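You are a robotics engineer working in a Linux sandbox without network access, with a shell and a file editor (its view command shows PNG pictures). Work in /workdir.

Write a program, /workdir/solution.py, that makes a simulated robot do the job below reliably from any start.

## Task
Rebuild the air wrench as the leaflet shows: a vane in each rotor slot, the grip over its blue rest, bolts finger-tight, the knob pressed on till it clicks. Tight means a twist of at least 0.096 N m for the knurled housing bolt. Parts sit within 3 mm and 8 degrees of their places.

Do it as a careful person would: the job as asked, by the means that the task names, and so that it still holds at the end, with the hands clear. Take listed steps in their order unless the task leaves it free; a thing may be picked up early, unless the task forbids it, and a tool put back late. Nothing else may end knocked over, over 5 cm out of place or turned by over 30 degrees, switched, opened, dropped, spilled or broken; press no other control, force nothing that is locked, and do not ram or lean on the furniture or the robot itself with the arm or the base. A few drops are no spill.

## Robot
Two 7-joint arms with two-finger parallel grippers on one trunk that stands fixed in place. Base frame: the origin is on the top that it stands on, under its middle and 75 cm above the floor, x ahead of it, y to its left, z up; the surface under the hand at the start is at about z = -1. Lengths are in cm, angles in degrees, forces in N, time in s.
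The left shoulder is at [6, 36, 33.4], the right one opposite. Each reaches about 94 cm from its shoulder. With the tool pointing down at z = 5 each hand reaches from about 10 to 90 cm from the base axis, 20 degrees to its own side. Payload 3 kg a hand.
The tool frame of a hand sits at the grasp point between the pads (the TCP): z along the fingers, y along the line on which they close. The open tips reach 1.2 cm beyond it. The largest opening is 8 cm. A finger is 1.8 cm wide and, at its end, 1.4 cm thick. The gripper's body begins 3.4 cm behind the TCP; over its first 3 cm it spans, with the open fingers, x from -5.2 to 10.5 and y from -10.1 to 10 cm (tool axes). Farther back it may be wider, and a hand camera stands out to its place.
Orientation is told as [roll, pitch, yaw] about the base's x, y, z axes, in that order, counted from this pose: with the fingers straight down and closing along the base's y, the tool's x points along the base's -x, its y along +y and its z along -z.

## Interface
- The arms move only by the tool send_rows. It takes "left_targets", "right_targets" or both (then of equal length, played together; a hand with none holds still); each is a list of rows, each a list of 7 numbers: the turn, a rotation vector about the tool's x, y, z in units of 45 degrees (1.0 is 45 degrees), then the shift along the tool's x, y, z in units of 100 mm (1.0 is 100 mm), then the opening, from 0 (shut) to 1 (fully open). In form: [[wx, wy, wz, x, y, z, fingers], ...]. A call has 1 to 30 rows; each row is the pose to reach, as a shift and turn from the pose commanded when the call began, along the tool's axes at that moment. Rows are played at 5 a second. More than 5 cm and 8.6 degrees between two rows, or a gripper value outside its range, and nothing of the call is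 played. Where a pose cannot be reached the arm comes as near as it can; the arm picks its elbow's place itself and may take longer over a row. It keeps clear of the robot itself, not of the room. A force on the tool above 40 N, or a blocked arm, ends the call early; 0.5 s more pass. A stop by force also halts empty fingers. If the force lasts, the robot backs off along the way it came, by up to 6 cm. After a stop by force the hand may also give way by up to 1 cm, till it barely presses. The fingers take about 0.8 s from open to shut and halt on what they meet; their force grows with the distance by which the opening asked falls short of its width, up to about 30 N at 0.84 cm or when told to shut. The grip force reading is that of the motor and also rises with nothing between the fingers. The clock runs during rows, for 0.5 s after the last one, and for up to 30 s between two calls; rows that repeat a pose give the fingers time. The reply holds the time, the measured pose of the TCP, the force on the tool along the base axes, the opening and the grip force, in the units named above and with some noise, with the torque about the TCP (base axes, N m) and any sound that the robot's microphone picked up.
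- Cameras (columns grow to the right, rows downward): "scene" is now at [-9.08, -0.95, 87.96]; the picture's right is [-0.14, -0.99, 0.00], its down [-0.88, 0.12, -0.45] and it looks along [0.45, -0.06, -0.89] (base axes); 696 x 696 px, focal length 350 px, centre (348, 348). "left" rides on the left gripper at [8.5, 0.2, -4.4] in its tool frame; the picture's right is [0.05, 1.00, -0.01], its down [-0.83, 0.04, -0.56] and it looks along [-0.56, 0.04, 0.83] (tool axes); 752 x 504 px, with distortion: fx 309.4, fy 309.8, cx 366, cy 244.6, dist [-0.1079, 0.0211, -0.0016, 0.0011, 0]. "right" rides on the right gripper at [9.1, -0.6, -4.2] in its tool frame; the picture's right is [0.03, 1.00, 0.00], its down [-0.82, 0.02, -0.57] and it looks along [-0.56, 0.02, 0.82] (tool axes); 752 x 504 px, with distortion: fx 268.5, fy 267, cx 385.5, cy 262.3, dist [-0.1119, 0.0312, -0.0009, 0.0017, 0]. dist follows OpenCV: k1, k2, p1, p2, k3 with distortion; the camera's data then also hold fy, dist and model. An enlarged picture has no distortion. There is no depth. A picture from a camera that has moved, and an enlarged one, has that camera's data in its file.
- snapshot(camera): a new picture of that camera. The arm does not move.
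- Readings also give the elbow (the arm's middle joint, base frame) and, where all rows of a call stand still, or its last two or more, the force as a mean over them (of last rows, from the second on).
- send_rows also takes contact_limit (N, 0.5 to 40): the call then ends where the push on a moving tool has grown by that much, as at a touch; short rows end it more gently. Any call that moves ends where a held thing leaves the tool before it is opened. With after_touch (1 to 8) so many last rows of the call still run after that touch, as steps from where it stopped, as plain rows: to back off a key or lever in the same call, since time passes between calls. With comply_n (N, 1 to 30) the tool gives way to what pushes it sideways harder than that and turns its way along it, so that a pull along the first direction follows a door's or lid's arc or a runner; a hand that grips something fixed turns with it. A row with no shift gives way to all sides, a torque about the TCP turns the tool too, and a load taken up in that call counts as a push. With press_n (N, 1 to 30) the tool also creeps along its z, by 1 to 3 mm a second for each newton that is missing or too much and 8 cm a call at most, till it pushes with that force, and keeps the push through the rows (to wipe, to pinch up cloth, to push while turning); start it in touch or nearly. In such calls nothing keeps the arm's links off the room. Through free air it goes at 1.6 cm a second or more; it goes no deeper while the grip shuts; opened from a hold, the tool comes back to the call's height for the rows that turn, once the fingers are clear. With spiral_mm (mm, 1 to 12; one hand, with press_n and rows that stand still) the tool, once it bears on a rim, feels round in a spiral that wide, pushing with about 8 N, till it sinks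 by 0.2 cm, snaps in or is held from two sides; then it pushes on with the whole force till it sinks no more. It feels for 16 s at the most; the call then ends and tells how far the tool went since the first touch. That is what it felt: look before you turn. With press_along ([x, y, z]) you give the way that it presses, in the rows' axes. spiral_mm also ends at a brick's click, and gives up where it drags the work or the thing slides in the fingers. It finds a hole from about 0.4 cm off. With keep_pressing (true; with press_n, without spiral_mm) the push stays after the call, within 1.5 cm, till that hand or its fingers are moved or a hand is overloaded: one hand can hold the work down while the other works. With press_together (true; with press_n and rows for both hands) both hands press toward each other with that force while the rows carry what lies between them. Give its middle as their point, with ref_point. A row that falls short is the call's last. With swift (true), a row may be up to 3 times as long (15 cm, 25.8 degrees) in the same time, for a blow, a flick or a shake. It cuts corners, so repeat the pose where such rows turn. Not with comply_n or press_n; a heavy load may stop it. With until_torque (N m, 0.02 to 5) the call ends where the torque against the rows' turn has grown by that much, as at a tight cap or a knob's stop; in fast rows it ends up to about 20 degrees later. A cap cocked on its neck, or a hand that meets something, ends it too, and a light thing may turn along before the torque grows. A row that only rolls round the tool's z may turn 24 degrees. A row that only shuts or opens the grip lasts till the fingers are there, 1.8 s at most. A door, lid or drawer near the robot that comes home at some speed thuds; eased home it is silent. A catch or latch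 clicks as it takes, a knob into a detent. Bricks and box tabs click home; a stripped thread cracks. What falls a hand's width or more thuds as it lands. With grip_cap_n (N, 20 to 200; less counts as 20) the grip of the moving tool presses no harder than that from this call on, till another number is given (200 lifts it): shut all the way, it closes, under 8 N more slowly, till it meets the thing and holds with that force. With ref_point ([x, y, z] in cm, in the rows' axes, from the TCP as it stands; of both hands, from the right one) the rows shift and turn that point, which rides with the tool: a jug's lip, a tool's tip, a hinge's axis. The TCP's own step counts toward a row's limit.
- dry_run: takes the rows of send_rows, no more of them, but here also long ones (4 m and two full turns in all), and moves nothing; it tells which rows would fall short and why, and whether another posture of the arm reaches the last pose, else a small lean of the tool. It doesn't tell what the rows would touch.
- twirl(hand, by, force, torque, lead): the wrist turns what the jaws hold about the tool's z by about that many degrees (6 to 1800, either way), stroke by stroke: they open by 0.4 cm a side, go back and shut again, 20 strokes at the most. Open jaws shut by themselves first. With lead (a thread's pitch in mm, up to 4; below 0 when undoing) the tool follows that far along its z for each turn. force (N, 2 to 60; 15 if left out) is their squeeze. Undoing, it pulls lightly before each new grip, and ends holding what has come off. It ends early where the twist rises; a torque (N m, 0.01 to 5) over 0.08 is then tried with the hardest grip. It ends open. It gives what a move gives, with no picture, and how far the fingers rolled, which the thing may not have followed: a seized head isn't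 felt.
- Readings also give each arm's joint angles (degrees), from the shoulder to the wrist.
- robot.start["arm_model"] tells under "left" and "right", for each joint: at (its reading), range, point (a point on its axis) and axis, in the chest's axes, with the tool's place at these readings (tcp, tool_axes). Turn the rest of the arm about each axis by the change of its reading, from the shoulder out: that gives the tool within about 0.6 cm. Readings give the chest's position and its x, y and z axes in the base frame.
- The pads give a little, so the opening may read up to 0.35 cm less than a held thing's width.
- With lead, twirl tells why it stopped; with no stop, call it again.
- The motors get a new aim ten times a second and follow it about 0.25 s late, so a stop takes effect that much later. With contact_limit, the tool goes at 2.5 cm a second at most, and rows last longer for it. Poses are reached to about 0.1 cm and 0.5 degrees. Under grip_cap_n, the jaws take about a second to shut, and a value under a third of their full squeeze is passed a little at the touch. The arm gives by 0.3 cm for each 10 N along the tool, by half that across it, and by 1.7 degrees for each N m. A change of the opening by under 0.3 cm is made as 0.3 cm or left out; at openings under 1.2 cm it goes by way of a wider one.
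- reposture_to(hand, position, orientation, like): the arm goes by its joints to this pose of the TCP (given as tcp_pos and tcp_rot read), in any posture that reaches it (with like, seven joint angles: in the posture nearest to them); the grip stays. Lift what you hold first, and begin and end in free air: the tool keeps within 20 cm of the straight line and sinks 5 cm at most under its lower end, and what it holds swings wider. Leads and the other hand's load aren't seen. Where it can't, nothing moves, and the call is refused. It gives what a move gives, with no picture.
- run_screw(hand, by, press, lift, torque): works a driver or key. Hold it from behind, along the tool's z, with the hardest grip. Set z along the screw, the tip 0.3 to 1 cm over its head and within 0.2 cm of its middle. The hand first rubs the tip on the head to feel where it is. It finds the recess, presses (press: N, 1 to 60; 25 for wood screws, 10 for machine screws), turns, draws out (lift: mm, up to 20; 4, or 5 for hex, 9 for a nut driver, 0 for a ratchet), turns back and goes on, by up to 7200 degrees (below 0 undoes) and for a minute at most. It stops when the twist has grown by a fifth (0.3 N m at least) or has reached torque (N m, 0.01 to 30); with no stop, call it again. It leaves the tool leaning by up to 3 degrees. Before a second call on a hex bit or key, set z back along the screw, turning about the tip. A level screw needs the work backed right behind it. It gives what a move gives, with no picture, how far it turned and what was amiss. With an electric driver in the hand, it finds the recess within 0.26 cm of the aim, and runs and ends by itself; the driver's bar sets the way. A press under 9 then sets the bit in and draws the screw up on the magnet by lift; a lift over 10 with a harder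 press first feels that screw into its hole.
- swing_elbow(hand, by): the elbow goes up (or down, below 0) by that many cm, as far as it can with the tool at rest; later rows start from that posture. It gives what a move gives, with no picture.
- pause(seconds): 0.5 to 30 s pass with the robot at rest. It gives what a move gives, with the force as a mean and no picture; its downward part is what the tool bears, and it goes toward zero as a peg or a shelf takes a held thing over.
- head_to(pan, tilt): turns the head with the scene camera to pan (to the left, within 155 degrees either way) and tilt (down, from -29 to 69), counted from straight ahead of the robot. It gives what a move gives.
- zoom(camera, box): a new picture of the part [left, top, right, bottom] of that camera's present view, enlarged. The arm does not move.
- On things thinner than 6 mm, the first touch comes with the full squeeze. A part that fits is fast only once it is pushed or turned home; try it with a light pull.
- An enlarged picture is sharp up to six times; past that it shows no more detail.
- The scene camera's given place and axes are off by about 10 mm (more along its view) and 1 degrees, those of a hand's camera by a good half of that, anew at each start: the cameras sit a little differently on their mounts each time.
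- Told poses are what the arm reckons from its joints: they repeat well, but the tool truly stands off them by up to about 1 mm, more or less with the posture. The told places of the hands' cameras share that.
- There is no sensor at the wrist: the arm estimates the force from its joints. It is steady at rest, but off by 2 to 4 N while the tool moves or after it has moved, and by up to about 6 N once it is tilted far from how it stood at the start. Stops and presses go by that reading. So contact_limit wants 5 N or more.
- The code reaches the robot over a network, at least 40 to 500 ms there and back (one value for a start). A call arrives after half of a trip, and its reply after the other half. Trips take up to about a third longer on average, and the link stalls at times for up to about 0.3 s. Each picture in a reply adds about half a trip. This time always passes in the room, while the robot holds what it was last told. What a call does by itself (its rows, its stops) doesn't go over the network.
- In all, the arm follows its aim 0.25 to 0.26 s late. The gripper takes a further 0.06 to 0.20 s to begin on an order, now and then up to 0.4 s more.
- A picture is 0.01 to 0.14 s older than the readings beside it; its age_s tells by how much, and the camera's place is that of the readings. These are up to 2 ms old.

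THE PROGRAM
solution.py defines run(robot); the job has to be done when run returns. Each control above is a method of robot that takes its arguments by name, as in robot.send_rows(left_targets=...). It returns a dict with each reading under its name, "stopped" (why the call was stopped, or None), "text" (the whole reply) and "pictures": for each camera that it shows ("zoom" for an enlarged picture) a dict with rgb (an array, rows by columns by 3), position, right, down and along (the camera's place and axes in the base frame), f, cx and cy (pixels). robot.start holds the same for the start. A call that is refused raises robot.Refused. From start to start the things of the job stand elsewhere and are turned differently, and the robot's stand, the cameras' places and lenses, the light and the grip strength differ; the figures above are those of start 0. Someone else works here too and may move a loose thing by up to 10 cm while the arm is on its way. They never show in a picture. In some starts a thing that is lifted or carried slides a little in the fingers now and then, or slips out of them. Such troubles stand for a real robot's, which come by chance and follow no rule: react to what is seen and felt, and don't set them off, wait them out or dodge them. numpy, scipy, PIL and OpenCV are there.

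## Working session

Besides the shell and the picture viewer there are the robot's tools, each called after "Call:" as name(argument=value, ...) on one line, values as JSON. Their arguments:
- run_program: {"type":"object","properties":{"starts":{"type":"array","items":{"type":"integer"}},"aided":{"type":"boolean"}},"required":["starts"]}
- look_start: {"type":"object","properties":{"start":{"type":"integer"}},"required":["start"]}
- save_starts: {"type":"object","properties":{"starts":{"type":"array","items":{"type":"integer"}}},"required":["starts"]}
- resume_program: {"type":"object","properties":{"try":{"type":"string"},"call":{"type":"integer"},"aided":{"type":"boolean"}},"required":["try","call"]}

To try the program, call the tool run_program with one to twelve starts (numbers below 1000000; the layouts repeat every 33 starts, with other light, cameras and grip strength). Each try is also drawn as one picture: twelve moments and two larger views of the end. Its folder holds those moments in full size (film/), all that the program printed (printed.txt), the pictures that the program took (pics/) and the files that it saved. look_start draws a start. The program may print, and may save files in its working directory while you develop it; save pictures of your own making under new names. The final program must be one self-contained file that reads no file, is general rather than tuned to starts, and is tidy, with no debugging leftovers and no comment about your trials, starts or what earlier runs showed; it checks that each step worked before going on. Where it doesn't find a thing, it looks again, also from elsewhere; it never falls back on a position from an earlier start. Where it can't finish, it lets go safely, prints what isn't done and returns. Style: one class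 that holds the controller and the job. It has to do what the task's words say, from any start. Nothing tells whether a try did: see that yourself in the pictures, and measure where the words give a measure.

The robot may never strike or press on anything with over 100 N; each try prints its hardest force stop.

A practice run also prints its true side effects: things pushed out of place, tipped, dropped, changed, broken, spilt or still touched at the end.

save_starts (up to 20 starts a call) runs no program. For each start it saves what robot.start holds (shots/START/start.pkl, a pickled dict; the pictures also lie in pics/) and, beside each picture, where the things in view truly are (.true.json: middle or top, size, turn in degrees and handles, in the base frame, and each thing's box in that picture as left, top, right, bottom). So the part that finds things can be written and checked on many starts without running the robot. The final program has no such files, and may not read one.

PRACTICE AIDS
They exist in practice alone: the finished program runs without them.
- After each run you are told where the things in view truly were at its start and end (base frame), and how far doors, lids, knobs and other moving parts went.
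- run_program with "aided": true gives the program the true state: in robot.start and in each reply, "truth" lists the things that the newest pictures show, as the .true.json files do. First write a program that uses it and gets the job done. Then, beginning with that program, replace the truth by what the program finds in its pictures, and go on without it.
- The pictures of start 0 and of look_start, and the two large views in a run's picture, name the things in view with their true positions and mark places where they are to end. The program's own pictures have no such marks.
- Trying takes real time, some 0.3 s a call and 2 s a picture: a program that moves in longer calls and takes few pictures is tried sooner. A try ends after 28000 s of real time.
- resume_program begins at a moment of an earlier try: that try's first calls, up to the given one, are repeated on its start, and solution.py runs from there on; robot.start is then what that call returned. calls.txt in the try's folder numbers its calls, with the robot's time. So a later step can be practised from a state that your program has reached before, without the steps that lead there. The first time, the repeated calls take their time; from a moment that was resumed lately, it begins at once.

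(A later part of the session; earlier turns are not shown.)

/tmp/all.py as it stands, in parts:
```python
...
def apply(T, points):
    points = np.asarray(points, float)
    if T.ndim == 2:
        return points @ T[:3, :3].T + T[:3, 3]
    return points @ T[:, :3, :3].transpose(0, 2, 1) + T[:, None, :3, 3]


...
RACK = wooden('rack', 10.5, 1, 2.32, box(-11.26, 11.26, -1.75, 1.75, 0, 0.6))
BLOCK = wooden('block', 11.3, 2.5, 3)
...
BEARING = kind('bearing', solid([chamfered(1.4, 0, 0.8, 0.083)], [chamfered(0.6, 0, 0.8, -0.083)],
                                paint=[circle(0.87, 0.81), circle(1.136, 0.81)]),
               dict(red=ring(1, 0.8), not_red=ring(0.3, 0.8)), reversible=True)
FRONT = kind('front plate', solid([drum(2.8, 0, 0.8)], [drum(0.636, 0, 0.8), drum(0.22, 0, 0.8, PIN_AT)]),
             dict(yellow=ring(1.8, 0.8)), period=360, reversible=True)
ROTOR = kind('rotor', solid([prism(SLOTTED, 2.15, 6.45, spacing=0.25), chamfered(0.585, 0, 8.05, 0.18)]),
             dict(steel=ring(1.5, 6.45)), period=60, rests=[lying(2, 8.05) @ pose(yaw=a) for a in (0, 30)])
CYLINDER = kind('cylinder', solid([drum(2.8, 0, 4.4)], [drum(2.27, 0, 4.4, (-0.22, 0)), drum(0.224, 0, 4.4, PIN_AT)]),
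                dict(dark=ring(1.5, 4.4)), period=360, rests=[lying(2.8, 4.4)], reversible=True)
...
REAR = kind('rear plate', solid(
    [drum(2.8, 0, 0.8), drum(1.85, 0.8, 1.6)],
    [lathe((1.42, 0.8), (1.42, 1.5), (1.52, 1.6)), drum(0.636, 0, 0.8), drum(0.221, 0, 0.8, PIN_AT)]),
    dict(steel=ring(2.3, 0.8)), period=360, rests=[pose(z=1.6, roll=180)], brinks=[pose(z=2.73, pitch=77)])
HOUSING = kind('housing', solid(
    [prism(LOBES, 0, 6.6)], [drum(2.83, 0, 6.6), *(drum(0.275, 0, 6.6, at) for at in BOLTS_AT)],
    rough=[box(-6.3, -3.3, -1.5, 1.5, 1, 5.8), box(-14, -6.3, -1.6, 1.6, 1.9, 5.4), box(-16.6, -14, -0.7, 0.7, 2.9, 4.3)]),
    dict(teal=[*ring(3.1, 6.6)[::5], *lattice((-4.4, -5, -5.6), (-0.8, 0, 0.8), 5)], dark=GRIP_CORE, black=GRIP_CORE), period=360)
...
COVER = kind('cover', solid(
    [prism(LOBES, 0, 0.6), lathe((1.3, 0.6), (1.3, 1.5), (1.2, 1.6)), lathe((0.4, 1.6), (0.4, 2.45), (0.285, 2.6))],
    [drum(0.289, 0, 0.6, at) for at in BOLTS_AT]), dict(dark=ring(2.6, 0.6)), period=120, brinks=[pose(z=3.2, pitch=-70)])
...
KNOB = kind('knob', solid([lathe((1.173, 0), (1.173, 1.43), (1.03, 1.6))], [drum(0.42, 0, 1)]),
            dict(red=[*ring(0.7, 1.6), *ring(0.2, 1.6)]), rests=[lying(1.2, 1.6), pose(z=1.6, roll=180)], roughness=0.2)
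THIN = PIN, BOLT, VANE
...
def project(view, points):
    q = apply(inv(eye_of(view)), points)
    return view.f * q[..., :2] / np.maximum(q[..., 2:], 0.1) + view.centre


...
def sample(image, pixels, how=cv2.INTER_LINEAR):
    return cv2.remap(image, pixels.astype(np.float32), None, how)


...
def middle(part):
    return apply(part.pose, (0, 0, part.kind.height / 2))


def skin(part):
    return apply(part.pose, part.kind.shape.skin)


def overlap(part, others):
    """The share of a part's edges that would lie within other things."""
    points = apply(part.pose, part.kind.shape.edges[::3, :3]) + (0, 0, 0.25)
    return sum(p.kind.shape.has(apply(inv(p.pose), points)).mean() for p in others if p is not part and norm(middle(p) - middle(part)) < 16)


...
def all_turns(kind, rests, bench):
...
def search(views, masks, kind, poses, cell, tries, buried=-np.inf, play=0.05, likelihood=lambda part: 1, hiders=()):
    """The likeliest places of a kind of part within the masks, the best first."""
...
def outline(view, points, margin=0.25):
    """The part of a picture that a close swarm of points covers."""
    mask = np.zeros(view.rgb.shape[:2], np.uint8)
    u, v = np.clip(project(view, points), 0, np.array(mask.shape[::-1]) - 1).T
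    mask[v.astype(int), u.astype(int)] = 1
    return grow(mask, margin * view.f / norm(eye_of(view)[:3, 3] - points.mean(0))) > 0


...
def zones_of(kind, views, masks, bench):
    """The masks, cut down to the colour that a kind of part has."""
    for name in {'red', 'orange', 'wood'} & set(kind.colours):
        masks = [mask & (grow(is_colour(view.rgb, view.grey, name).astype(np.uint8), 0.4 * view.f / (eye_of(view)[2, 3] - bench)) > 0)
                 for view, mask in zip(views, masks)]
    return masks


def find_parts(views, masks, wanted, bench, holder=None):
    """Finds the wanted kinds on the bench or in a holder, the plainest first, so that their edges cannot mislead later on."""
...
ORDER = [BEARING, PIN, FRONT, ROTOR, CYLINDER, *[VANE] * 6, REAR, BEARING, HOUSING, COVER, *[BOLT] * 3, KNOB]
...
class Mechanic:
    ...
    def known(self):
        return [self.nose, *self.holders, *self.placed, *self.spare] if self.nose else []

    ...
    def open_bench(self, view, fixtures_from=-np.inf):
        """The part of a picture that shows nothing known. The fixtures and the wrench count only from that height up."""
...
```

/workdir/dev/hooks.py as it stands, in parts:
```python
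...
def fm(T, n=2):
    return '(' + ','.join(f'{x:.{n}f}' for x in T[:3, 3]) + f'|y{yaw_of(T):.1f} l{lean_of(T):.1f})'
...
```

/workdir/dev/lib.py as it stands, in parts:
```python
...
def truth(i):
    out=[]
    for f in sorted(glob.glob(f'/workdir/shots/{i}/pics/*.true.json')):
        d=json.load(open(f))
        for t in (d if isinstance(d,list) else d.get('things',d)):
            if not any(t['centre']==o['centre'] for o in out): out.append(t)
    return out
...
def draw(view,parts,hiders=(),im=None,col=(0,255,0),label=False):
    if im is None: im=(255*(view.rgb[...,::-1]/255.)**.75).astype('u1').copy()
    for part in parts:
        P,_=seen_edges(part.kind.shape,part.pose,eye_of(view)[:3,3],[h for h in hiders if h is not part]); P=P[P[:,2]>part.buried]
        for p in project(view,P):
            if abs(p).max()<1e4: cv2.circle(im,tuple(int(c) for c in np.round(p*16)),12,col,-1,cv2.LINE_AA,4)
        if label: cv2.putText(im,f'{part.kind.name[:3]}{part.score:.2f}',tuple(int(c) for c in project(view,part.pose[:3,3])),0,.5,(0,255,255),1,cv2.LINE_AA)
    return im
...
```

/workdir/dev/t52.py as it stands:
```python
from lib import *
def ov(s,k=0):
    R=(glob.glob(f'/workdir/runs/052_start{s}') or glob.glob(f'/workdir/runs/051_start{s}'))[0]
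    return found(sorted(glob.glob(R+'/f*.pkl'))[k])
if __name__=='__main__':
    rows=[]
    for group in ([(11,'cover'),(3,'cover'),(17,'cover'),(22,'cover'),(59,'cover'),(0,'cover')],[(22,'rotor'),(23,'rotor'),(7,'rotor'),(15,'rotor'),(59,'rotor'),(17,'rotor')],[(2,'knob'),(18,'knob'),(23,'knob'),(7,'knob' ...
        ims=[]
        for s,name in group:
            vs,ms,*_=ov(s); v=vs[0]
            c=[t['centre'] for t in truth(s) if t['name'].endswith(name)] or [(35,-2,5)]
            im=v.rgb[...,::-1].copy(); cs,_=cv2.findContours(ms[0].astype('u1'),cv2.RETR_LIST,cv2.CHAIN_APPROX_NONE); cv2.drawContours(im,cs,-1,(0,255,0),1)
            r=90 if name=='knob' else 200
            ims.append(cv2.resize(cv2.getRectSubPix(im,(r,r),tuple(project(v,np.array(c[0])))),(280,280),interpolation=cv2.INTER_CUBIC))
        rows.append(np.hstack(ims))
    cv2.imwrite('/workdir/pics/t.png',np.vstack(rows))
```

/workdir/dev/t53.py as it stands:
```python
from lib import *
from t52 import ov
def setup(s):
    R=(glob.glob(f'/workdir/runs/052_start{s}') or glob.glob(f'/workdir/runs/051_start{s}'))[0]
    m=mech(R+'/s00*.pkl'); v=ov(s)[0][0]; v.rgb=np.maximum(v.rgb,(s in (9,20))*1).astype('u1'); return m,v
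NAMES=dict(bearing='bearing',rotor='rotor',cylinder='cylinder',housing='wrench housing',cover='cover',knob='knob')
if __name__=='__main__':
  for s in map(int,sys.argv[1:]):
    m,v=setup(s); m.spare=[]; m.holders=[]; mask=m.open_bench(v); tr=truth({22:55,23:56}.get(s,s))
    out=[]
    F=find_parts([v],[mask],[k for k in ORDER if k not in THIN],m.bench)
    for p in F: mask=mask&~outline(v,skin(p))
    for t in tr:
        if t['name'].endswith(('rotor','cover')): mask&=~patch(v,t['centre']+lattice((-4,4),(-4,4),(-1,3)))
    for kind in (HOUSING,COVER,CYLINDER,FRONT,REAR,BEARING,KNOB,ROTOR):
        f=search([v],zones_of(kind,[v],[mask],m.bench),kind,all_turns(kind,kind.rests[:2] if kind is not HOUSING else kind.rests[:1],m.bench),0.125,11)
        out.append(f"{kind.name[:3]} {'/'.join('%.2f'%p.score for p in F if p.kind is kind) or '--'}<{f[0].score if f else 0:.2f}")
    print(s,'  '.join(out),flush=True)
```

```bash
cd /workdir/dev; export OMP_NUM_THREADS=1; cat > t55.py <<'E'
from t53 import *
ims=[]
for s in map(int,sys.argv[1:]):
    m,v=setup(s); m.spare=[]; m.holders=[]; mask=m.open_bench(v); tr=truth({22:55,23:56}.get(s,s))
    F=find_parts([v],[mask],[k for k in ORDER if k not in THIN],m.bench)
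    for p in F: mask=mask&~outline(v,skin(p))
    for kind in (CYLINDER,FRONT,REAR,KNOB):
        f=search([v],zones_of(kind,[v],[mask],m.bench),kind,all_turns(kind,kind.rests[:2],m.bench),0.125,11)
        if f and f[0].score>0.3:
            p=f[0]; print(s,kind.name,fm(p.pose),round(p.score,2),'overlap',round(overlap(p,m.known()+F),2),flush=True)
            im=draw(v,[p],label=True); ims.append(cv2.resize(cv2.getRectSubPix(im,(160,160),tuple(project(v,middle(p)))),(240,240)))
while len(ims)%6: ims.append(0*ims[0])
cv2.imwrite('/workdir/pics/t.png',np.vstack([np.hstack(ims[i:i+6]) for i in range(0,len(ims),6)]))
E
time python3 t55.py 59 2 17 12 0 3
```

```text
59 cylinder (23.46,-16.99,2.62|y1.2 l90.0) 0.66 overlap 0.0
59 front plate (41.53,-0.46,-0.17|y-109.4 l0.3) 0.6 overlap 0.22
59 rear plate (45.27,-19.12,1.42|y42.8 l177.8) 0.62 overlap 0.35
59 knob (24.35,-17.31,1.03|y1.1 l89.8) 0.52 overlap 0
2 cylinder (23.09,-8.00,2.19|y4.2 l90.4) 0.85 overlap 0.0
2 rear plate (32.19,29.00,0.95|y129.0 l169.3) 0.53 overlap 0.35
2 knob (25.20,-31.58,0.55|y4.2 l89.8) 0.52 overlap 0.0
17 cylinder (22.19,3.40,2.01|y-6.3 l91.4) 0.59 overlap 0.0
17 rear plate (15.30,4.86,0.70|y136.0 l175.8) 0.67 overlap 0.35
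12 cylinder (24.24,10.79,2.26|y-6.1 l90.2) 0.72 overlap 0.0
12 knob (24.93,-0.41,0.67|y-96.1 l90.7) 0.34 overlap 0.0
0 cylinder (22.28,-38.05,1.96|y179.1 l92.1) 0.64 overlap 0
0 rear plate (43.96,-21.84,0.64|y-137.7 l169.2) 0.46 overlap 0.34
3 cylinder (24.36,12.55,1.93|y-2.5 l87.4) 0.62 overlap 0.0
3 knob (24.06,7.99,0.44|y176.0 l89.7) 0.46 overlap 0.0
real	1m18.976s
user	1m17.371s
sys	0m2.643s
```

View /workdir/pics/t.png

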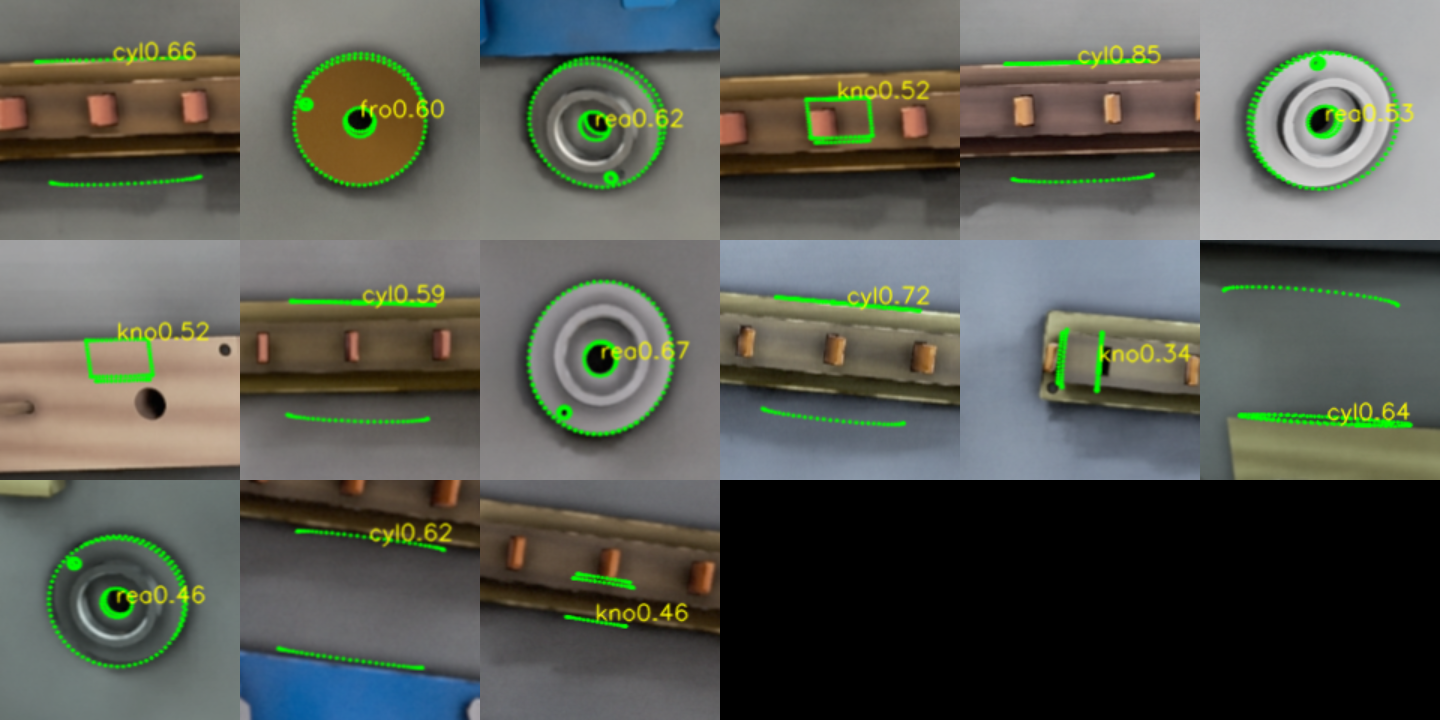

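```bash
cd /workdir/dev; export OMP_NUM_THREADS=1; cat > t56.py <<'E'
from t53 import *
COVER.colours={'steel':COVER.colours['dark']}
for s in map(int,sys.argv[1:]):
    m,v=setup(s); m.spare=[]; m.holders=[]
    m.holders=find_parts([v],[m.open_bench(v)],[RACK,BLOCK],m.bench)
    mask=m.open_bench(v,1); tr=truth({22:55,23:56}.get(s,s))
    out=['/'.join('%.2f'%p.score for p in m.holders)]
    F=find_parts([v],[mask],[k for k in ORDER if k not in THIN],m.bench)
    for p in F: mask=mask&~outline(v,skin(p),.9)
    for kind in (COVER,CYLINDER,FRONT,REAR,BEARING,KNOB,ROTOR):
        f=[search([v],zones_of(kind,[v],[mask],m.bench),kind,all_turns(kind,r,m.bench),0.125,11) for r in (kind.rests[:1],kind.rests[1:]) if r]
        f=[[p for p in g if overlap(p,m.known()+F)<.08] for g in f]
        out.append(f"{kind.name[:3]} {'/'.join('%.2f'%p.score for p in F if p.kind is kind) or '--'}<{','.join('%.2f'%(g[0].score if g else 0) for g in f)}")
    for p in F:
        if p.kind is COVER:
            px=(sample(v.rgb,project(v,apply(p.pose,COVER.colours['steel']))[None])+np.float32(6))/np.float32(v.grey)
            out.append('val %.2f'%np.percentile(px.max(2),80))
        d=min(norm(np.array(t['centre'][:2])-middle(p)[:2]) for t in tr) if tr else -1
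        if d>1 and p.kind is not HOUSING: out.append(f'!!{p.kind.name} {d:.1f}')
    print(s,'  '.join(out),flush=True)
E
(python3 t56.py 59 22 2 17 12 0 20 > /tmp/a & python3 t56.py 11 3 15 23 7 9 > /tmp/b; wait); cat /tmp/a /tmp/b
```

```text
59 0.66/0.66  cov 0.41<0.07  cyl 0.61<0.07,0.37  fro 0.60<0.05  rea 0.70<0.08,0.14  bea 0.61/0.54<0.05  kno 0.58<0.00,0.30  rot 0.39<0.11,0.28  val 0.12  !!bearing 19.0  !!knob 8.6
22 0.80/0.48  cov 0.41<0.06  cyl 0.71<0.04,0.66  fro 0.70<0.09  rea 0.62<0.07,0.12  bea 0.57/0.52<0.04  kno 0.43<0.00,0.11  rot 0.44<0.06,0.26  val 0.11  !!knob 7.6
2 0.77/0.71  cov 0.48<0.06  cyl 0.70<0.04,0.85  fro 0.64<0.04  rea 0.71<0.08,0.12  bea 0.68/0.66<0.05  kno 0.37<0.17,0.47  rot 0.51<0.10,0.12  val 0.09  !!rotor 8.6
17 0.79/0.59  cov 0.41<0.06  cyl 0.65<0.05,0.38  fro 0.58<0.15  rea 0.62<0.09,0.10  bea 0.60/0.53<0.11  kno 0.47<0.00,0.14  rot 0.45<0.18,0.30  val 0.11
12 0.80/0.69  cov 0.60<0.00  cyl 0.73<0.05,0.64  fro 0.71<0.00  rea 0.76<0.06,0.12  bea 0.66/0.64<0.05  kno 0.52<0.00,0.00  rot 0.55<0.06,0.00  val 0.65
0 0.76/0.66  cov 0.45<0.07  cyl 0.62<0.05,0.62  fro 0.55<0.12  rea 0.61<0.08,0.16  bea 0.50/0.49<0.04  kno 0.54<0.00,0.11  rot 0.55<0.10,0.23  val 0.56
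20 0.73/0.66  cov 0.50<0.09  cyl 0.41<0.07,0.52  fro 0.74<0.15  rea 0.76<0.08,0.19  bea 0.75/0.67<0.07  kno 0.55<0.00,0.10  rot 0.57<0.08,0.32  val 0.10  !!cylinder 8.1  !!knob 11.5
11 0.78/0.57  cov 0.60<0.11  cyl 0.74<0.06,0.60  fro 0.78<0.10  rea 0.73<0.12,0.13  bea 0.70/0.69<0.05  kno 0.46<0.20,0.49  rot 0.58<0.05,0.23  val 0.78
3 0.70/0.60  cov 0.37<0.10  cyl 0.56<0.07,0.62  fro 0.50<0.12  rea 0.57<0.07,0.10  bea 0.54/0.45<0.00  kno 0.56<0.00,0.06  rot 0.56<0.06,0.28  val 0.15
15 0.60/0.71  cov 0.49<0.10  cyl 0.64<0.14,0.53  fro 0.73<0.00  rea 0.69<0.10,0.13  bea 0.67/0.60<0.05  kno 0.55<0.00,0.21  rot --<0.05,0.41  val 0.08
23 0.77/0.54  cov 0.43<0.00  cyl 0.62<0.06,0.75  fro 0.65<0.00  rea 0.62<0.00,0.09  bea 0.60/0.53<0.05  kno 0.39<0.00,0.49  rot 0.40<0.06,0.16  val 0.12  !!knob 9.0
7 0.78/0.58  cov 0.49<0.10  cyl 0.69<0.09,0.74  fro 0.67<0.18  rea 0.66<0.09,0.16  bea 0.62/0.60<0.07  kno 0.41<0.00,0.15  rot 0.40<0.14,0.29  val 0.14
9 0.65/0.64  cov 0.46<0.00  cyl 0.60<0.09,0.80  fro 0.62<0.00  rea 0.66<0.00,0.11  bea 0.56/0.48<0.06  kno 0.44<0.00,0.29  rot 0.47<0.07,0.24  val 0.09
```

```bash
cd /workdir; sed -n 1,18p src/a_geometry.py; sed -n 88,178p src/a_geometry.py; sed -n 1,34p src/d_robot.py; sed -n 124,228p src/e_job.py
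```

```text
"""Rebuilds the air wrench in the order of its leaflet.

Every part is known by its shape. The shapes are found in the pictures by their edges, picked up
with a grip that suits both the bench and the seat, measured again in the hand by two cameras,
lowered by touch and looked at once more. Lengths are in cm, angles in degrees.
"""
from types import SimpleNamespace as Record

import cv2
import numpy as np
from numpy.linalg import inv, norm
from scipy.ndimage import gaussian_filter1d, maximum_filter1d
from scipy.optimize import least_squares
from scipy.spatial.transform import Rotation


# ---------------------------------------------------------------- poses

# ---------------------------------------------------------------- shapes
# A shape tells which points lie in it and lists its edges as rows of point, direction and
# radius. A row with a radius lies on an axis and stands for the outline of the drum around it.

def circle(radius, z, at=(0, 0)):
    x, y = polar(1, np.linspace(0, 360, int(20 + 18 * radius), endpoint=False))
    return np.c_[at[0] + radius * x, at[1] + radius * y, z + 0 * x, -y, x, 0 * x, 0 * x]


def line(a, b, radius=0.0, spacing=0.35):
    a, b = np.array(a, float), np.array(b, float)
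    count = int(1.5 + norm(b - a) / spacing)
    points = a + (np.arange(count)[:, None] + 0.5) / count * (b - a)
    return np.c_[points, np.tile([*unit(b - a), radius], (count, 1))]


def lathe(*profile, at=(0, 0)):
    """A turned shape, from (radius, z) pairs that run upward."""
    radii, heights = np.array(profile, float).T
    edges = [circle(r, z, at) for r, z in profile]
    for (r, low), (r_next, high) in zip(profile, profile[1:]):
        if r == r_next:
            edges += [line((*at, low), (*at, high), side * r, 0.15) for side in (-1, 1)]

    def has(P):
        return (P[:, 0] - at[0]) ** 2 + (P[:, 1] - at[1]) ** 2 < np.interp(P[:, 2], heights, radii, 0, 0) ** 2
    return Record(has=has, edges=np.vstack(edges))


def prism(outline, low, high, frame=np.eye(4), spacing=0.35):
    outline = np.array(outline, float)
    corner, grain = outline.min(0) - 0.1, np.ptp(outline, axis=0).max() / 1500
    stencil = np.zeros(((outline.max(0) + 0.1 - corner) / grain).astype(int)[::-1], np.uint8)
    cv2.fillPoly(stencil, [((outline - corner) / grain).astype(np.int32)], 1)
    edges = np.vstack([line(*ends, spacing=spacing) for a, b in zip(outline, np.roll(outline, -1, 0))
                       for ends in (((*a, low), (*b, low)), ((*a, high), (*b, high)), ((*a, low), (*a, high)))])
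    edges[:, :6] = np.c_[apply(frame, edges[:, :3]), edges[:, 3:6] @ frame[:3, :3].T]

    def has(P):
        P = apply(inv(frame), P)
        u, v = np.clip((P[:, :2] - corner) / grain, 0, np.array(stencil.shape[::-1]) - 1).astype(int).T
        return (stencil[v, u] > 0) & (P[:, 2] >= low) & (P[:, 2] <= high)
    return Record(has=has, edges=edges)


def box(x0, x1, y0, y1, z0, z1, spacing=0.35):
    return prism([(x0, y0), (x1, y0), (x1, y1), (x0, y1)], z0, z1, spacing=spacing)


def solid(add=(), cut=(), paint=(), rough=()):
    """Joins shapes. Painted lines count as edges; rough shapes take up room but give no edges."""
    corners = np.vstack([s.edges[:, :3] for s in (*add, *rough)])
    low, high = corners.min(0) - 0.2, corners.max(0) + 0.2

    def has(points):
        inside = ((points > low) & (points < high)).all(-1)
        P = points[inside]
        filled = np.any([s.has(P) for s in (*add, *rough)], 0)
        for s in cut:
            filled &= ~s.has(P)
        inside[inside] = filled
        return inside

    edges = np.vstack([np.zeros((0, 7))] + [s.edges for s in (*add, *cut)])
    a = unit(np.cross(edges[:, 3:6], (0.31, 0.17, 0.93)))
    b = np.cross(edges[:, 3:6], a)
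    x, y = polar(0.02, np.arange(0, 360, 10)[:, None, None])
    filled = has(edges[:, :3] + x * a + y * b).mean(0)
    sharp = (filled > 0.1) & (filled < 0.92) & (abs(filled - 0.5) > 0.07)
    grid = np.stack(np.meshgrid(*(np.arange(p, q, 0.17) for p, q in zip(low, high))), -1)
    full = has(grid)
    skin = full & ~np.all([np.roll(full, s, axis) for s in (-1, 1) for axis in range(3)], 0)
    return Record(has=has, edges=np.vstack([edges[sharp | (edges[:, 6] != 0)], *paint]),
                  skin=np.vstack([grid[skin], edges[sharp, :3], *(s.edges[:, :3] for s in rough)]))


def seen_edges(shape, T, eye, hiders=(), every=1):
    """The edge points of a shape at T that can be seen from the eye, with their directions."""
    edges = shape.edges[::every]
    own_eye = apply(inv(T), eye)
    out = unit(np.cross(edges[:, 3:6], own_eye - edges[:, :3])) * np.sign(edges[:, 6:])
    P = edges[:, :3] + abs(edges[:, 6:]) * out
    seen = (edges[:, 6] == 0) | (shape.has(P - 0.02 * out) & ~shape.has(P + 0.02 * out))
    steps = np.r_[0.04, 0.08, np.arange(0.13, 2, 0.1), np.arange(2, 13, 0.25)][:, None, None]
    seen &= ~shape.has(P + steps * unit(own_eye - P)).any(0)
    P, directions = apply(T, P[seen]), edges[seen, 3:6] @ T[:3, :3].T
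    for other in hiders:
        Q, other_eye = apply(inv(other.pose), P), apply(inv(other.pose), eye)
        seen = ~other.kind.shape.has(Q + steps[4:] * unit(other_eye - Q)).any(0)
        P, directions = P[seen], directions[seen]
    return P, directions


# ---------------------------------------------------------------- the robot at work

ORDER = [BEARING, PIN, FRONT, ROTOR, CYLINDER, *[VANE] * 6, REAR, BEARING, HOUSING, COVER, *[BOLT] * 3, KNOB]
TOUCH, DRAG = 7, 4
GIVE, OUTWARD_GIVE = 0.04, 0.014
WIGGLES = 4, 4, 10, 17, 24
BOLT_LEAD, BOLT_TWISTS = 0.8, (0.16, 0.13)
PARKING = (20, 20, -12, 20, 65, -12, 20) * 2


class Mechanic:
    def __init__(self, robot):
        self.robot = robot
        self.reading = robot.start
        self.hands = []
        for name, side in (('right', -1), ('left', 1)):
            hand = Record(name=name, side=side, shoulder=np.array([6, 36 * side, 33.4]), gap=8.0, load=None, post=None,
                          lens=robot.start['pictures'][name], mount=Record(pose=np.eye(4)))
            hand.aim = self.measured(hand)
            hand.bracket = inv(hand.aim) @ camera_pose(hand.lens)
            self.hands.append(hand)
        self.bench = -0.5
        self.leaflet = self.nose = self.wood = self.lookout = self.first_view = self.at_seat = None
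        self.spare, self.placed, self.lost, self.refuted, self.tight = [], [], [], [], []
        self.holders, self.tried_ways, self.tried_posts, self.tried_starts, self.tried_drags = [], [], [], [], []
        self.clicked, self.balked, self.parking = False, False, PARKING[0]

    # ------------------------------------------------------------ moving

    def other(self, hand):
        return self.hands[hand is self.hands[0]]

    def hand_parts(self, hand):
        H, gap = self.measured(hand), self.reading[hand.name + '_finger_gap']
        return [make_part(PALM, H), *(make_part(FINGER, H @ pose(yaw=a) @ pose(y=gap / 2)) for a in (0, 180))]

    def neighbours(self, part):
        return [self.nose] + [p for p in self.placed + self.spare if p is not part and norm(middle(p) - middle(part)) < 16]

    def look_closely(self, way, part):
        """Measures a part on the bench from two sides, and ends over it. Tells whether it is there."""
        hand, kind, over = way.hand, part.kind, standoff(way.pick)
        around, spot, relief, views = surroundings(part), apply(part.pose, way.grip.at), self.relief([part]), []
        bare = thinned(skin(part)[skin(part)[:, 2] > part.buried], 0.5)

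        def shade(H):
            return hidden(relief[0], (H @ hand.bracket)[:3, 3], bare)

        posts = [self.viewpoint(hand, spot, yaw_of(over) + a, 54, distance) for distance in (15, 22) for a in range(-135, 181, 45)]
        posts.sort(key=lambda H: strain(hand, H) + H[2, 3] / 2 + 9 * alike(H, over) + abs(wrap(yaw_of(H) - yaw_of(over))) / 40 + 15 * shade(H))
        for _ in range(2 if has_fallen(part) or shade(over) > 0.3 else 1):
            if self.go_to_first(hand, posts):
                views.append(self.photo(hand, around))
                posts = [H for H in posts if 30 < abs(wrap(yaw_of(H) - yaw_of(hand.aim))) < 150]
        if not self.in_reach(hand, self.approach(way, relief) + way.onward):
            self.park(hand, unwind=True)
        if not self.travel(hand, over, gap=way.grip.opening + 0.6):
            raise LookupError(f'the arm did not get to the {kind.name}')
        if len(views) < 2:
            views.append(self.photo(hand, around))
        poses = [part.pose @ pose(yaw=a) for a in (range(-24, 25, 8) if kind is VANE else (-8, 0, 8) if kind.period else (0,))]
        if has_fallen(part) and kind in (ROTOR, KNOB):
            poses += [T @ pose(z=kind.height, pitch=180) for T in poses]
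        found = search(views, [patch(view, around) for view in views], kind, poses, 0.08, 4 + 4 * (kind is VANE), part.buried, 0.3,
                       lambda p: norm(middle(p) - middle(part)) < 1.6, self.neighbours(part))
        found = [p for p in found if p.score and p.support > 0.25 and p.supports.min() > 0.15]
        for seen in found[:1]:
            if kind in (FRONT, REAR) and seen.clarity < 0.65:
                seen.pose = seen.pose @ pose(yaw=yaw_of(inv(seen.pose) @ part.pose))
            part.pose, part.support = self.not_sunk(seen).pose, seen.support
        return bool(found)

    def still_there(self, hand, part):
        seen, view, hiders = Record(**vars(part)), self.photo(hand, surroundings(part)), self.hand_parts(hand) + self.neighbours(part)
        if len(seen_edges(part.kind.shape, part.pose, eye_of(view)[:3, 3], hiders)[0]) < 15 + len(part.kind.shape.edges) / 25:
            return True
        fit([view], [seen], [loose(seen, (0.2, 0.2, 0), 0, pose(*middle(part)))], 0.3, hiders)
        return seen.support > 0.2 and norm(middle(seen) - middle(part)) < 0.3

    def lose(self, part, what):
        self.spare = [p for p in self.spare if p is not part]
        self.lost.append(part)
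        raise LookupError(f'the {part.kind.name} {what}')

    def pick_up(self, part, path):
        """Takes a part in a way that can end on the path. Returns the way, or None if there is none."""
        for _ in range(3):
            way = self.plan(part, path)
            if way is None:
                return None
            hand, g = way.hand, way.grip
            self.tried_ways.append(way)
            if not self.look_closely(way, part):
                self.refuted.append(part)
                self.lose(part, 'is not where it was')
            grasp = part.pose @ way.hold
            change = inv(way.pick) @ grasp
            relief = self.relief([part])
            clash = hand_shortfalls(narrowly(relief), grasp, g.opening, g.width)[0]
            if norm(change[:3, 3]) < 0.8 and norm(turn_of(change)) < 8 and clash < 0.25 + 0.15 * has_fallen(part):
                break
            self.tried_ways.pop()
        else:
            raise LookupError(f'the {part.kind.name} cannot be made out')
        roomy = hand_shortfalls(relief, grasp, g.opening + 0.6)[1] < max(clash, 0) + 0.05
        flat = has_fallen(part) and part.kind in THIN and clash > -0.2
        if not self.move(hand, raised(grasp, 2.5), gap=g.opening + 0.6 * roomy, pace=2) or not self.in_reach(hand, [grasp, *way.onward]):
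            raise LookupError(f'the arm cannot carry the {part.kind.name} from this posture')
        if not self.still_there(hand, part):
            self.lose(part, 'has been moved')
        arrived = self.move(hand, raised(grasp, 0.3 * flat), pace=0.5, contact_limit=TOUCH)
        if not arrived and hand.aim[2, 3] > grasp[2, 3] + 0.15 + 0.2 * flat:
            raise LookupError(f'the fingers did not get round the {part.kind.name}')
        if flat:
            self.push(hand, raised(grasp, -0.25), 3, 0.1)
        if part.kind.height < 1 or part.kind is ROTOR:
            self.steady(hand, grasp, grasp[:3, 3])
        while has_fallen(part) and hand.gap > max(g.width, 1.55):
            self.move(hand, hand.aim, gap=hand.gap - 0.31)
        self.move(hand, hand.aim, gap=0)
        hand.load = Record(part=part, pose=squared(inv(self.measured(hand)) @ part.pose, g), grip=g, sag=sag(part, g),
                           home=part.pose, taken=self.measured(hand))
        self.check_grip(hand)
        self.move(hand, raised(hand.aim, 1), raised(hand.aim, 4), pace=1)
        self.check_grip(hand)
        return way

    def holding(self, hand):
        gap, width = self.reading[hand.name + '_finger_gap'], hand.load.grip.width
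        return max(0.1, width - 0.5) < gap < width + 0.3

    def check_grip(self, hand):
        if not self.holding(hand):
            part = hand.load.part
            self.let_go(hand)
            self.lose(part, 'is not in the fingers')
```

```bash
cd /workdir/dev; cat ed.py; sed -n 1,200p hooks.py | cut -c1-220; ls ../runs/049_start21 | head -80 | tr '\n' ' '; df -h /workdir | tail -1
```

```text
def sub(p,*pairs):
    p='/workdir/'+{'a':'src/a_geometry.py','b':'src/b_parts.py','c':'src/c_vision.py','d':'src/d_robot.py','e':'src/e_job.py','h':'dev/hooks.py'}[p]
    s=open(p).read()
    for a,b in zip(pairs[::2],pairs[1::2]):
        if isinstance(a,tuple):
            assert s.count(a[0])==1,(a,s.count(a[0])); i=s.index(a[0]); j=s.index(a[1],i) if a[1] else len(s); s=s[:i]+(b[:-len(a[1])] if a[1] and b.endswith(a[1]) else b)+s[j:]
        else:
            assert s.count(a)==1,(a,s.count(a)); s=s.replace(a,b)
    open(p,'w').write(s)


# ================= development hooks
import pickle as _pk, time as _time, traceback as _tb, base64 as _b64, zlib as _zl
_CAP = 10000; _LOG = []; _ST = Record(n=0, m=None, t0=_time.time(), truth={}, depth=0)
def log(*a):
    m = _ST.m
    with open('log.txt', 'a') as f: f.write(f"[{_ST.n} {m.reading.get('clock', 0) if m else 0:.0f}s] " + ' '.join(str(x) for x in a) + '\n')
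def fm(T, n=2):
    return '(' + ','.join(f'{x:.{n}f}' for x in T[:3, 3]) + f'|y{yaw_of(T):.1f} l{lean_of(T):.1f})'
def fd(T):
    return '(' + ','.join(f'{x:.2f}' for x in T[:3, 3]) + '|' + ','.join(f'{x:.1f}' for x in turn_of(T)) + ')'
class _Robot:
    def __init__(s, r): s.r = r; s.start = r.start; s.Refused = r.Refused
    def __getattr__(s, name):
        def call(**k):
            if _time.time() - _ST.t0 > _CAP: raise TimeoutError('dev cap')
            try: out = getattr(s.r, name)(**k)
            except s.r.Refused as e: log('REFUSED', name, e); raise
            _ST.n += 1
            opts = {a: b for a, b in k.items() if 'targets' not in a}
            h = k.get('hand') or ('left' if 'left_targets' in k else 'right')
            if name == 'dry_run':
                if 'every row is in' not in out['text']: log('  dry', h, out['text'][:200].replace('\n', ' '))
            elif name != 'zoom':
                extra = {a: b for a, b in out.items() if not a.startswith(('left_', 'right_', 'chest', 'head', 'text', 'pictures', 'clock', 'truth', 'stopped')) and 'joints allow' not in a and 'times' not in a and 'stops
                if out['stopped'] or extra or name not in ('send_rows', 'pause', 'head_to') or set(opts) - {'contact_limit', 'pan', 'tilt', 'seconds'}:
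                    log('  ', name, h, opts, out.get(h + '_tcp_pos'), 'F', out.get(h + '_ft_force'), 'gap', out.get(h + '_finger_gap'), str(out['stopped'])[:110], str(extra)[:400] if extra else '')
            for t in out.get('truth') or []: _ST.truth[t['name'], tuple(t['centre'])] = t
            return out
        return call
def _draw(view, parts, hiders=()):
    im = (255 * (view.rgb[..., ::-1] / 255.) ** .75).astype('u1').copy()
    for k, part in enumerate(parts):
        P, _ = seen_edges(part.kind.shape, part.pose, eye_of(view)[:3, 3], [h for h in hiders if h is not part]); P = P[P[:, 2] > part.buried]
        for p in project(view, P):
            if abs(p).max() < 1e4: cv2.circle(im, tuple(int(c) for c in np.round(p * 16)), 14, (0, 255, 0) if k == len(parts) - 1 else (255, 0, 255), -1, cv2.LINE_AA, 4)
    return im
def _save(name, views, parts, hiders=()):
    cv2.imwrite(f'o{_ST.n:04d}_{name.replace(" ", "")}.jpg', np.hstack([cv2.copyMakeBorder(_draw(v, parts, hiders), 0, max(len(w.rgb) for w in views) - len(v.rgb), 0, 0, 0) for v in views]), [cv2.IMWRITE_JPEG_QUALITY, 88
def _pp(p): return dict(kind=p.kind.name, pose=p.pose, buried=p.buried, rest={k: v for k, v in vars(p).items() if k not in ('kind', 'pose', 'buried')})
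def _vv(v): return dict(png=cv2.imencode('.png', v.rgb)[1], f=v.f, centre=v.centre, told=v.told.pose, mount=v.mount.pose)
def _wrap(owner, name, before=None, after=None):
    g = globals()
    old = getattr(owner, name, None) if owner else g.get(name)
    if old is None: return
    def new(*a, **k):
        b = before(*a, **k) if before else None
        r = old(*a, **k)
        if after: after(r, b, *a, **k)
        return r
    setattr(owner, name, new) if owner else g.__setitem__(name, new)
def _stray_after(r, b, views, masks, kind, bench, lik):
    log('find_stray', kind.name, ' '.join(f'{fm(p.pose, 1)}{p.score:.2f}' for p in r), f'{_time.process_time() - b:.0f}s'); _save('stray', views, r)
    _pk.dump(([_vv(v) for v in views], [np.packbits(m) for m in masks], [kind.name], bench, _state(_ST.m, False)), open(f'g{_ST.n:04d}.pkl', 'wb'))
_wrap(None, 'find_stray', before=lambda *a: _time.process_time(), after=_stray_after)
def _parts_after(r, b, views, masks, wanted, bench, fallen=None):
    fallen = fallen and _pp(fallen)
    log('find_parts', len(wanted), fallen and fallen['kind'], ' '.join(f'{p.kind.name[:3]}{fm(p.pose, 1)}{p.score:.2f}' for p in r)); _save('find', views, r)
    _pk.dump(([_vv(v) for v in views], [np.packbits(m) for m in masks], [k.name for k in wanted], bench, fallen), open(f'f{_ST.n:04d}.pkl', 'wb'))
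_wrap(None, 'find_parts', after=_parts_after)
_wrap(Mechanic, 'calibrate', after=lambda r, b, s, h: log('calibrated', h.name, fd(h.mount.pose), 'nose', fm(s.nose.pose, 3), round(s.nose.support, 2)))
_wrap(Mechanic, '__init__', after=lambda r, b, s, robot: setattr(_ST, 'm', s))
def _dump(m): _pk.dump(_state(m), open(f's{len(m.placed):02d}_{m.reading["clock"]:.1f}.pkl', 'wb'))
_wrap(Mechanic, 'install', before=lambda s, k: (log('=====', k.name, len(s.placed), 'wall', round(_time.time() - _ST.t0)), _dump(s)))
_wrap(Mechanic, 'plan', after=lambda w, b, s, p, g, **k: log('fine' if k else 'plan', p.kind.name, fm(p.pose), *((w.hand.name, f'cost {w.cost:.1f} w{w.grip.width} pick', fm(w.pick, 1), 'put', fm(w.put, 1), f'lift {w.lift
_wrap(Mechanic, 'photo', after=lambda v, b, s, h, p: setattr(_ST, 'views', [*getattr(_ST, 'views', []), v][-2:]))
_wrap(Mechanic, 'look_closely', before=lambda s, h, p: p.pose, after=lambda r, b, s, h, p: (log('close', r, fm(p.pose), 'chg', fd(inv(b) @ p.pose), f'sup {p.support:.2f}'), _save('close' + p.kind.name, _ST.views, [p]), _
def _work_after(r, b, s, h, p):
    _ST.work = r; _ST.shift = [round(norm((inv(t) @ v.told.pose)[:3, 3]), 2) for v, t in zip(r[0], _ST.tolds[-2:])]
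    _pk.dump(dict(views=[dict(_vv(v), raw=t) for v, t in zip(r[0], _ST.tolds[-2:])], hiders=[_pp(x) for x in r[1]], H=r[2]), open(f'w{_ST.n:04d}.pkl', 'wb'))
_ST.tolds = []
_wrap(Mechanic, 'photo', after=lambda v, *a: _ST.tolds.append(v.told.pose))
_wrap(Mechanic, 'look_at_work', after=_work_after)
_wrap(Mechanic, 'measure_load', before=lambda s, h, **k: h.load.pose, after=lambda r, b, s, h, **k: (log('show' if k else 'load', 'ok' if r else 'SLID', fd(inv(b) @ h.load.pose), f'sup {h.load.part.support:.2f}'), _save(
_wrap(Mechanic, 'measure_seated', after=lambda r, b, s, h, p, seat: (log('SEATED' if r else 'NOT SEATED', p.kind.name, fd(inv(seat) @ p.pose), 'in nose', fm(inv(s.nose.pose) @ p.pose), f'sup {p.support:.2f}'), _save('sea
_wrap(Mechanic, 'let_go', before=lambda s, h, *a: log('let go at', fm(inv(s.nose.pose) @ s.measured(h) @ h.load.pose), 'F', s.reading[h.name + '_ft_force']))
_ST.trace = []
_wrap(Mechanic, 'send', after=lambda r, b, s, h, poses, **k: _ST.trace.append((h.aim, s.measured(h), s.reading[h.name + '_ft_force'])))
def _push_after(r, b, s, h, goal, force, *a, **k):
    off = h.load.pose if h.load else pose(z=-1.2)
    log(f'  push {force}N left {r:.2f}:', ' '.join('%.2f/%.0f' % ((inv(s.nose.pose) @ m @ off)[2, 3], (m[2, 3] - a[2, 3]) / GIVE) for k, (a, m, f) in enumerate(_ST.trace) if k in (0, len(_ST.trace) - 1) or m[2, 3] - a[2,
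_wrap(Mechanic, 'push', before=lambda *a, **k: _ST.trace.clear(), after=_push_after)
def _noisy(name):
    old = getattr(Mechanic, name)
    def new(*a):
        try: return old(*a)
        except Exception as e: log('TROUBLE', repr(e), *([] if type(e) is LookupError else [_tb.format_exc()])); raise
    setattr(Mechanic, name, new)
for _n in ('install', 'make_room', 'tighten', 'get_to_know_the_bench', 'withdraw'): _noisy(_n)
_wrap(Mechanic, 'tighten', before=lambda s, b: (log('===== tighten wall', round(_time.time() - _ST.t0)), _dump(s)))
_wrap(Mechanic, 'make_room', before=lambda s: (log('===== make room'), _dump(s)))
_wrap(Mechanic, 'set_aside', before=lambda s, p: log('ASIDE', p.kind.name))
_wrap(None, 'fit', after=lambda r, b, views, parts, *a: setattr(_ST, 'fitted', parts))
_wrap(Mechanic, 'still_there', after=lambda r, b, s, h, p: (log('still', r, fd(inv(p.pose) @ _ST.fitted[0].pose), f'sup {_ST.fitted[0].support:.2f}'), _save('still' + p.kind.name, _ST.views[-1:], _ST.fitted)))
_wrap(Mechanic, 'square_up', after=lambda r, b, s: log('squared', *[p.kind.name[:3] + fm(inv(s.nose.pose) @ p.pose) for p in s.placed if p.kind in KEYED]))
_wrap(Mechanic, 'scan_spot', before=lambda s, spot, kinds: log('NOTE scan', np.round(spot), [k.name for k in s.missing() if k in kinds]))
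_wrap(Mechanic, 'second_look', before=lambda s, p: log('NOTE second look'))
_wrap(Mechanic, 'drags', after=lambda r, b, s, p: log('NOTE drags', len(r), apply(inv(s.nose.pose) @ p.pose, [(0, 0, 0), (0, 0, p.kind.height)]).round(1).tolist(), *[(h.name, g, fm(inv(s.nose.pose) @ S), (v @ s.nose.pose
#MORE
def _state(m, full=True):
    if getattr(_ST, 'first', None) is None and m.first_view: _ST.first = dict(_vv(m.first_view), png=cv2.imencode('.jpg', m.first_view.rgb, [cv2.IMWRITE_JPEG_QUALITY, 80])[1])
    return dict(first=getattr(_ST, 'first', None) if full else None, lost=[_pp(p) for p in m.lost], bench=m.bench, leaflet=m.leaflet, wood=m.wood.astype('f2'), nose=_pp(m.nose), spare=[_pp(p) for p in m.spare], placed=[_
                cams=[{k: ({a: (b.shape if a == 'rgb' else b) for a, b in v.items()} if k == 'lens' else v) for k, v in vars(h).items()} for h in m.hands])
def _restore(robot, blob):
    d = _pk.loads(_zl.decompress(_b64.b64decode(blob))); m = Mechanic.__new__(Mechanic); m.robot = robot; _ST.m = m
    K = {k.name: k for k in (*ORDER, NOSE, RACK, BLOCK)}
    mk = lambda p: Record(kind=K[p['kind']], pose=p['pose'], buried=p['buried'], **p['rest'])
    m.bench, m.leaflet, m.wood, m.nose = d['bench'], d['leaflet'], d['wood'].astype(float), mk(d['nose'])
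    m.spare, m.placed = [mk(p) for p in d['spare']], [mk(p) for p in d['placed']]
    m.clicked = False; m.parking = 20; m.at_seat = None; v = d.get('first'); m.first_view = v and make_view(cv2.imdecode(v['png'], 1), v['f'], v['centre'], v['told'], Record(pose=v['mount'])); m.lost, m.tight, m.tried_wa
    m.holders = [mk(p) for p in d.get('furniture', [])]
    if not m.holders:
        m.holders = [make_part(k, m.nose.pose @ pose(x, y, -NOSE_HEIGHT)) for k, x, y in ((RACK, -7, -11.95), (BLOCK, 22, -11))]
        x, y, _ = apply(inv(m.nose.pose), m.wood).T; m.wood = m.wood[(y > -7) | (y < -16)]
    cams = [Record(**c) for c in d['cams']]
    for c in cams: c.lens['rgb'] = np.zeros(c.lens['rgb'], 'u1')
    m.hands = cams[:2]; m.lookout = m.hands[0]; m.balked = False; _ST.n = d['n']; m.reading = {}; m.reading = robot.pause(seconds=0.5)
    return m
c0098.pkl c0162.pkl c0233.pkl c0298.pkl c0360.pkl c0426.pkl c0478.pkl c0533.pkl c0583.pkl c0638.pkl c0693.pkl c0749.pkl c0800.pkl c0847.pkl c0941.pkl c0979.pkl c1054.pkl c1128.pkl c1343.pkl calls.txt f0059.pkl f0074.pkl f0088.pkl film film.png log.txt o0059_find.jpg o0074_find.jpg o0088_find.jpg o0098_closebearing.jpg o0101_stillbearing.jpg o0112_loadbearing.jpg o0115_loadbearing.jpg o0151_seatbearing.jpg o0162_closepin.jpg o0165_stillpin.jpg o0173_loadpin.jpg o0180_loadpin.jpg o0190_loadpin.jpg o0220_seatpin.jpg o0233_closefrontplate.jpg o0236_stillfrontplate.jpg o0245_loadfrontplate.jpg o0250_loadfrontplate.jpg o0258_loadfrontplate.jpg o0285_seatfrontplate.jpg o0298_closerotor.jpg o0301_stillrotor.jpg o0309_loadrotor.jpg o0314_loadrotor.jpg o0321_loadrotor.jpg o0347_seatrotor.jpg o0360_closecylinder.jpg o0363_stillcylinder.jpg o0371_loadcylinder.jpg o0378_loadcylinder.jpg o0382_loadcylinder.jpg o0389_loadcylinder.jpg o0413_seatcylinder.jpg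 o0426_closevane.jpg o0429_stillvane.jpg o0437_loadvane.jpg o0442_loadvane.jpg o0450_loadvane.jpg o0465_seatvane.jpg o0478_closevane.jpg o0481_stillvane.jpg o0489_loadvane.jpg o0496_loadvane.jpg o0504_loadvane.jpg o0521_seatvane.jpg o0533_closevane.jpg o0536_stillvane.jpg o0544_loadvane.jpg o0548_loadvane.jpg o0555_loadvane.jpg o0572_seatvane.jpg o0583_closevane.jpg o0586_stillvane.jpg o0594_loadvane.jpg /dev/vda        252G   20G   63G  24% /
```

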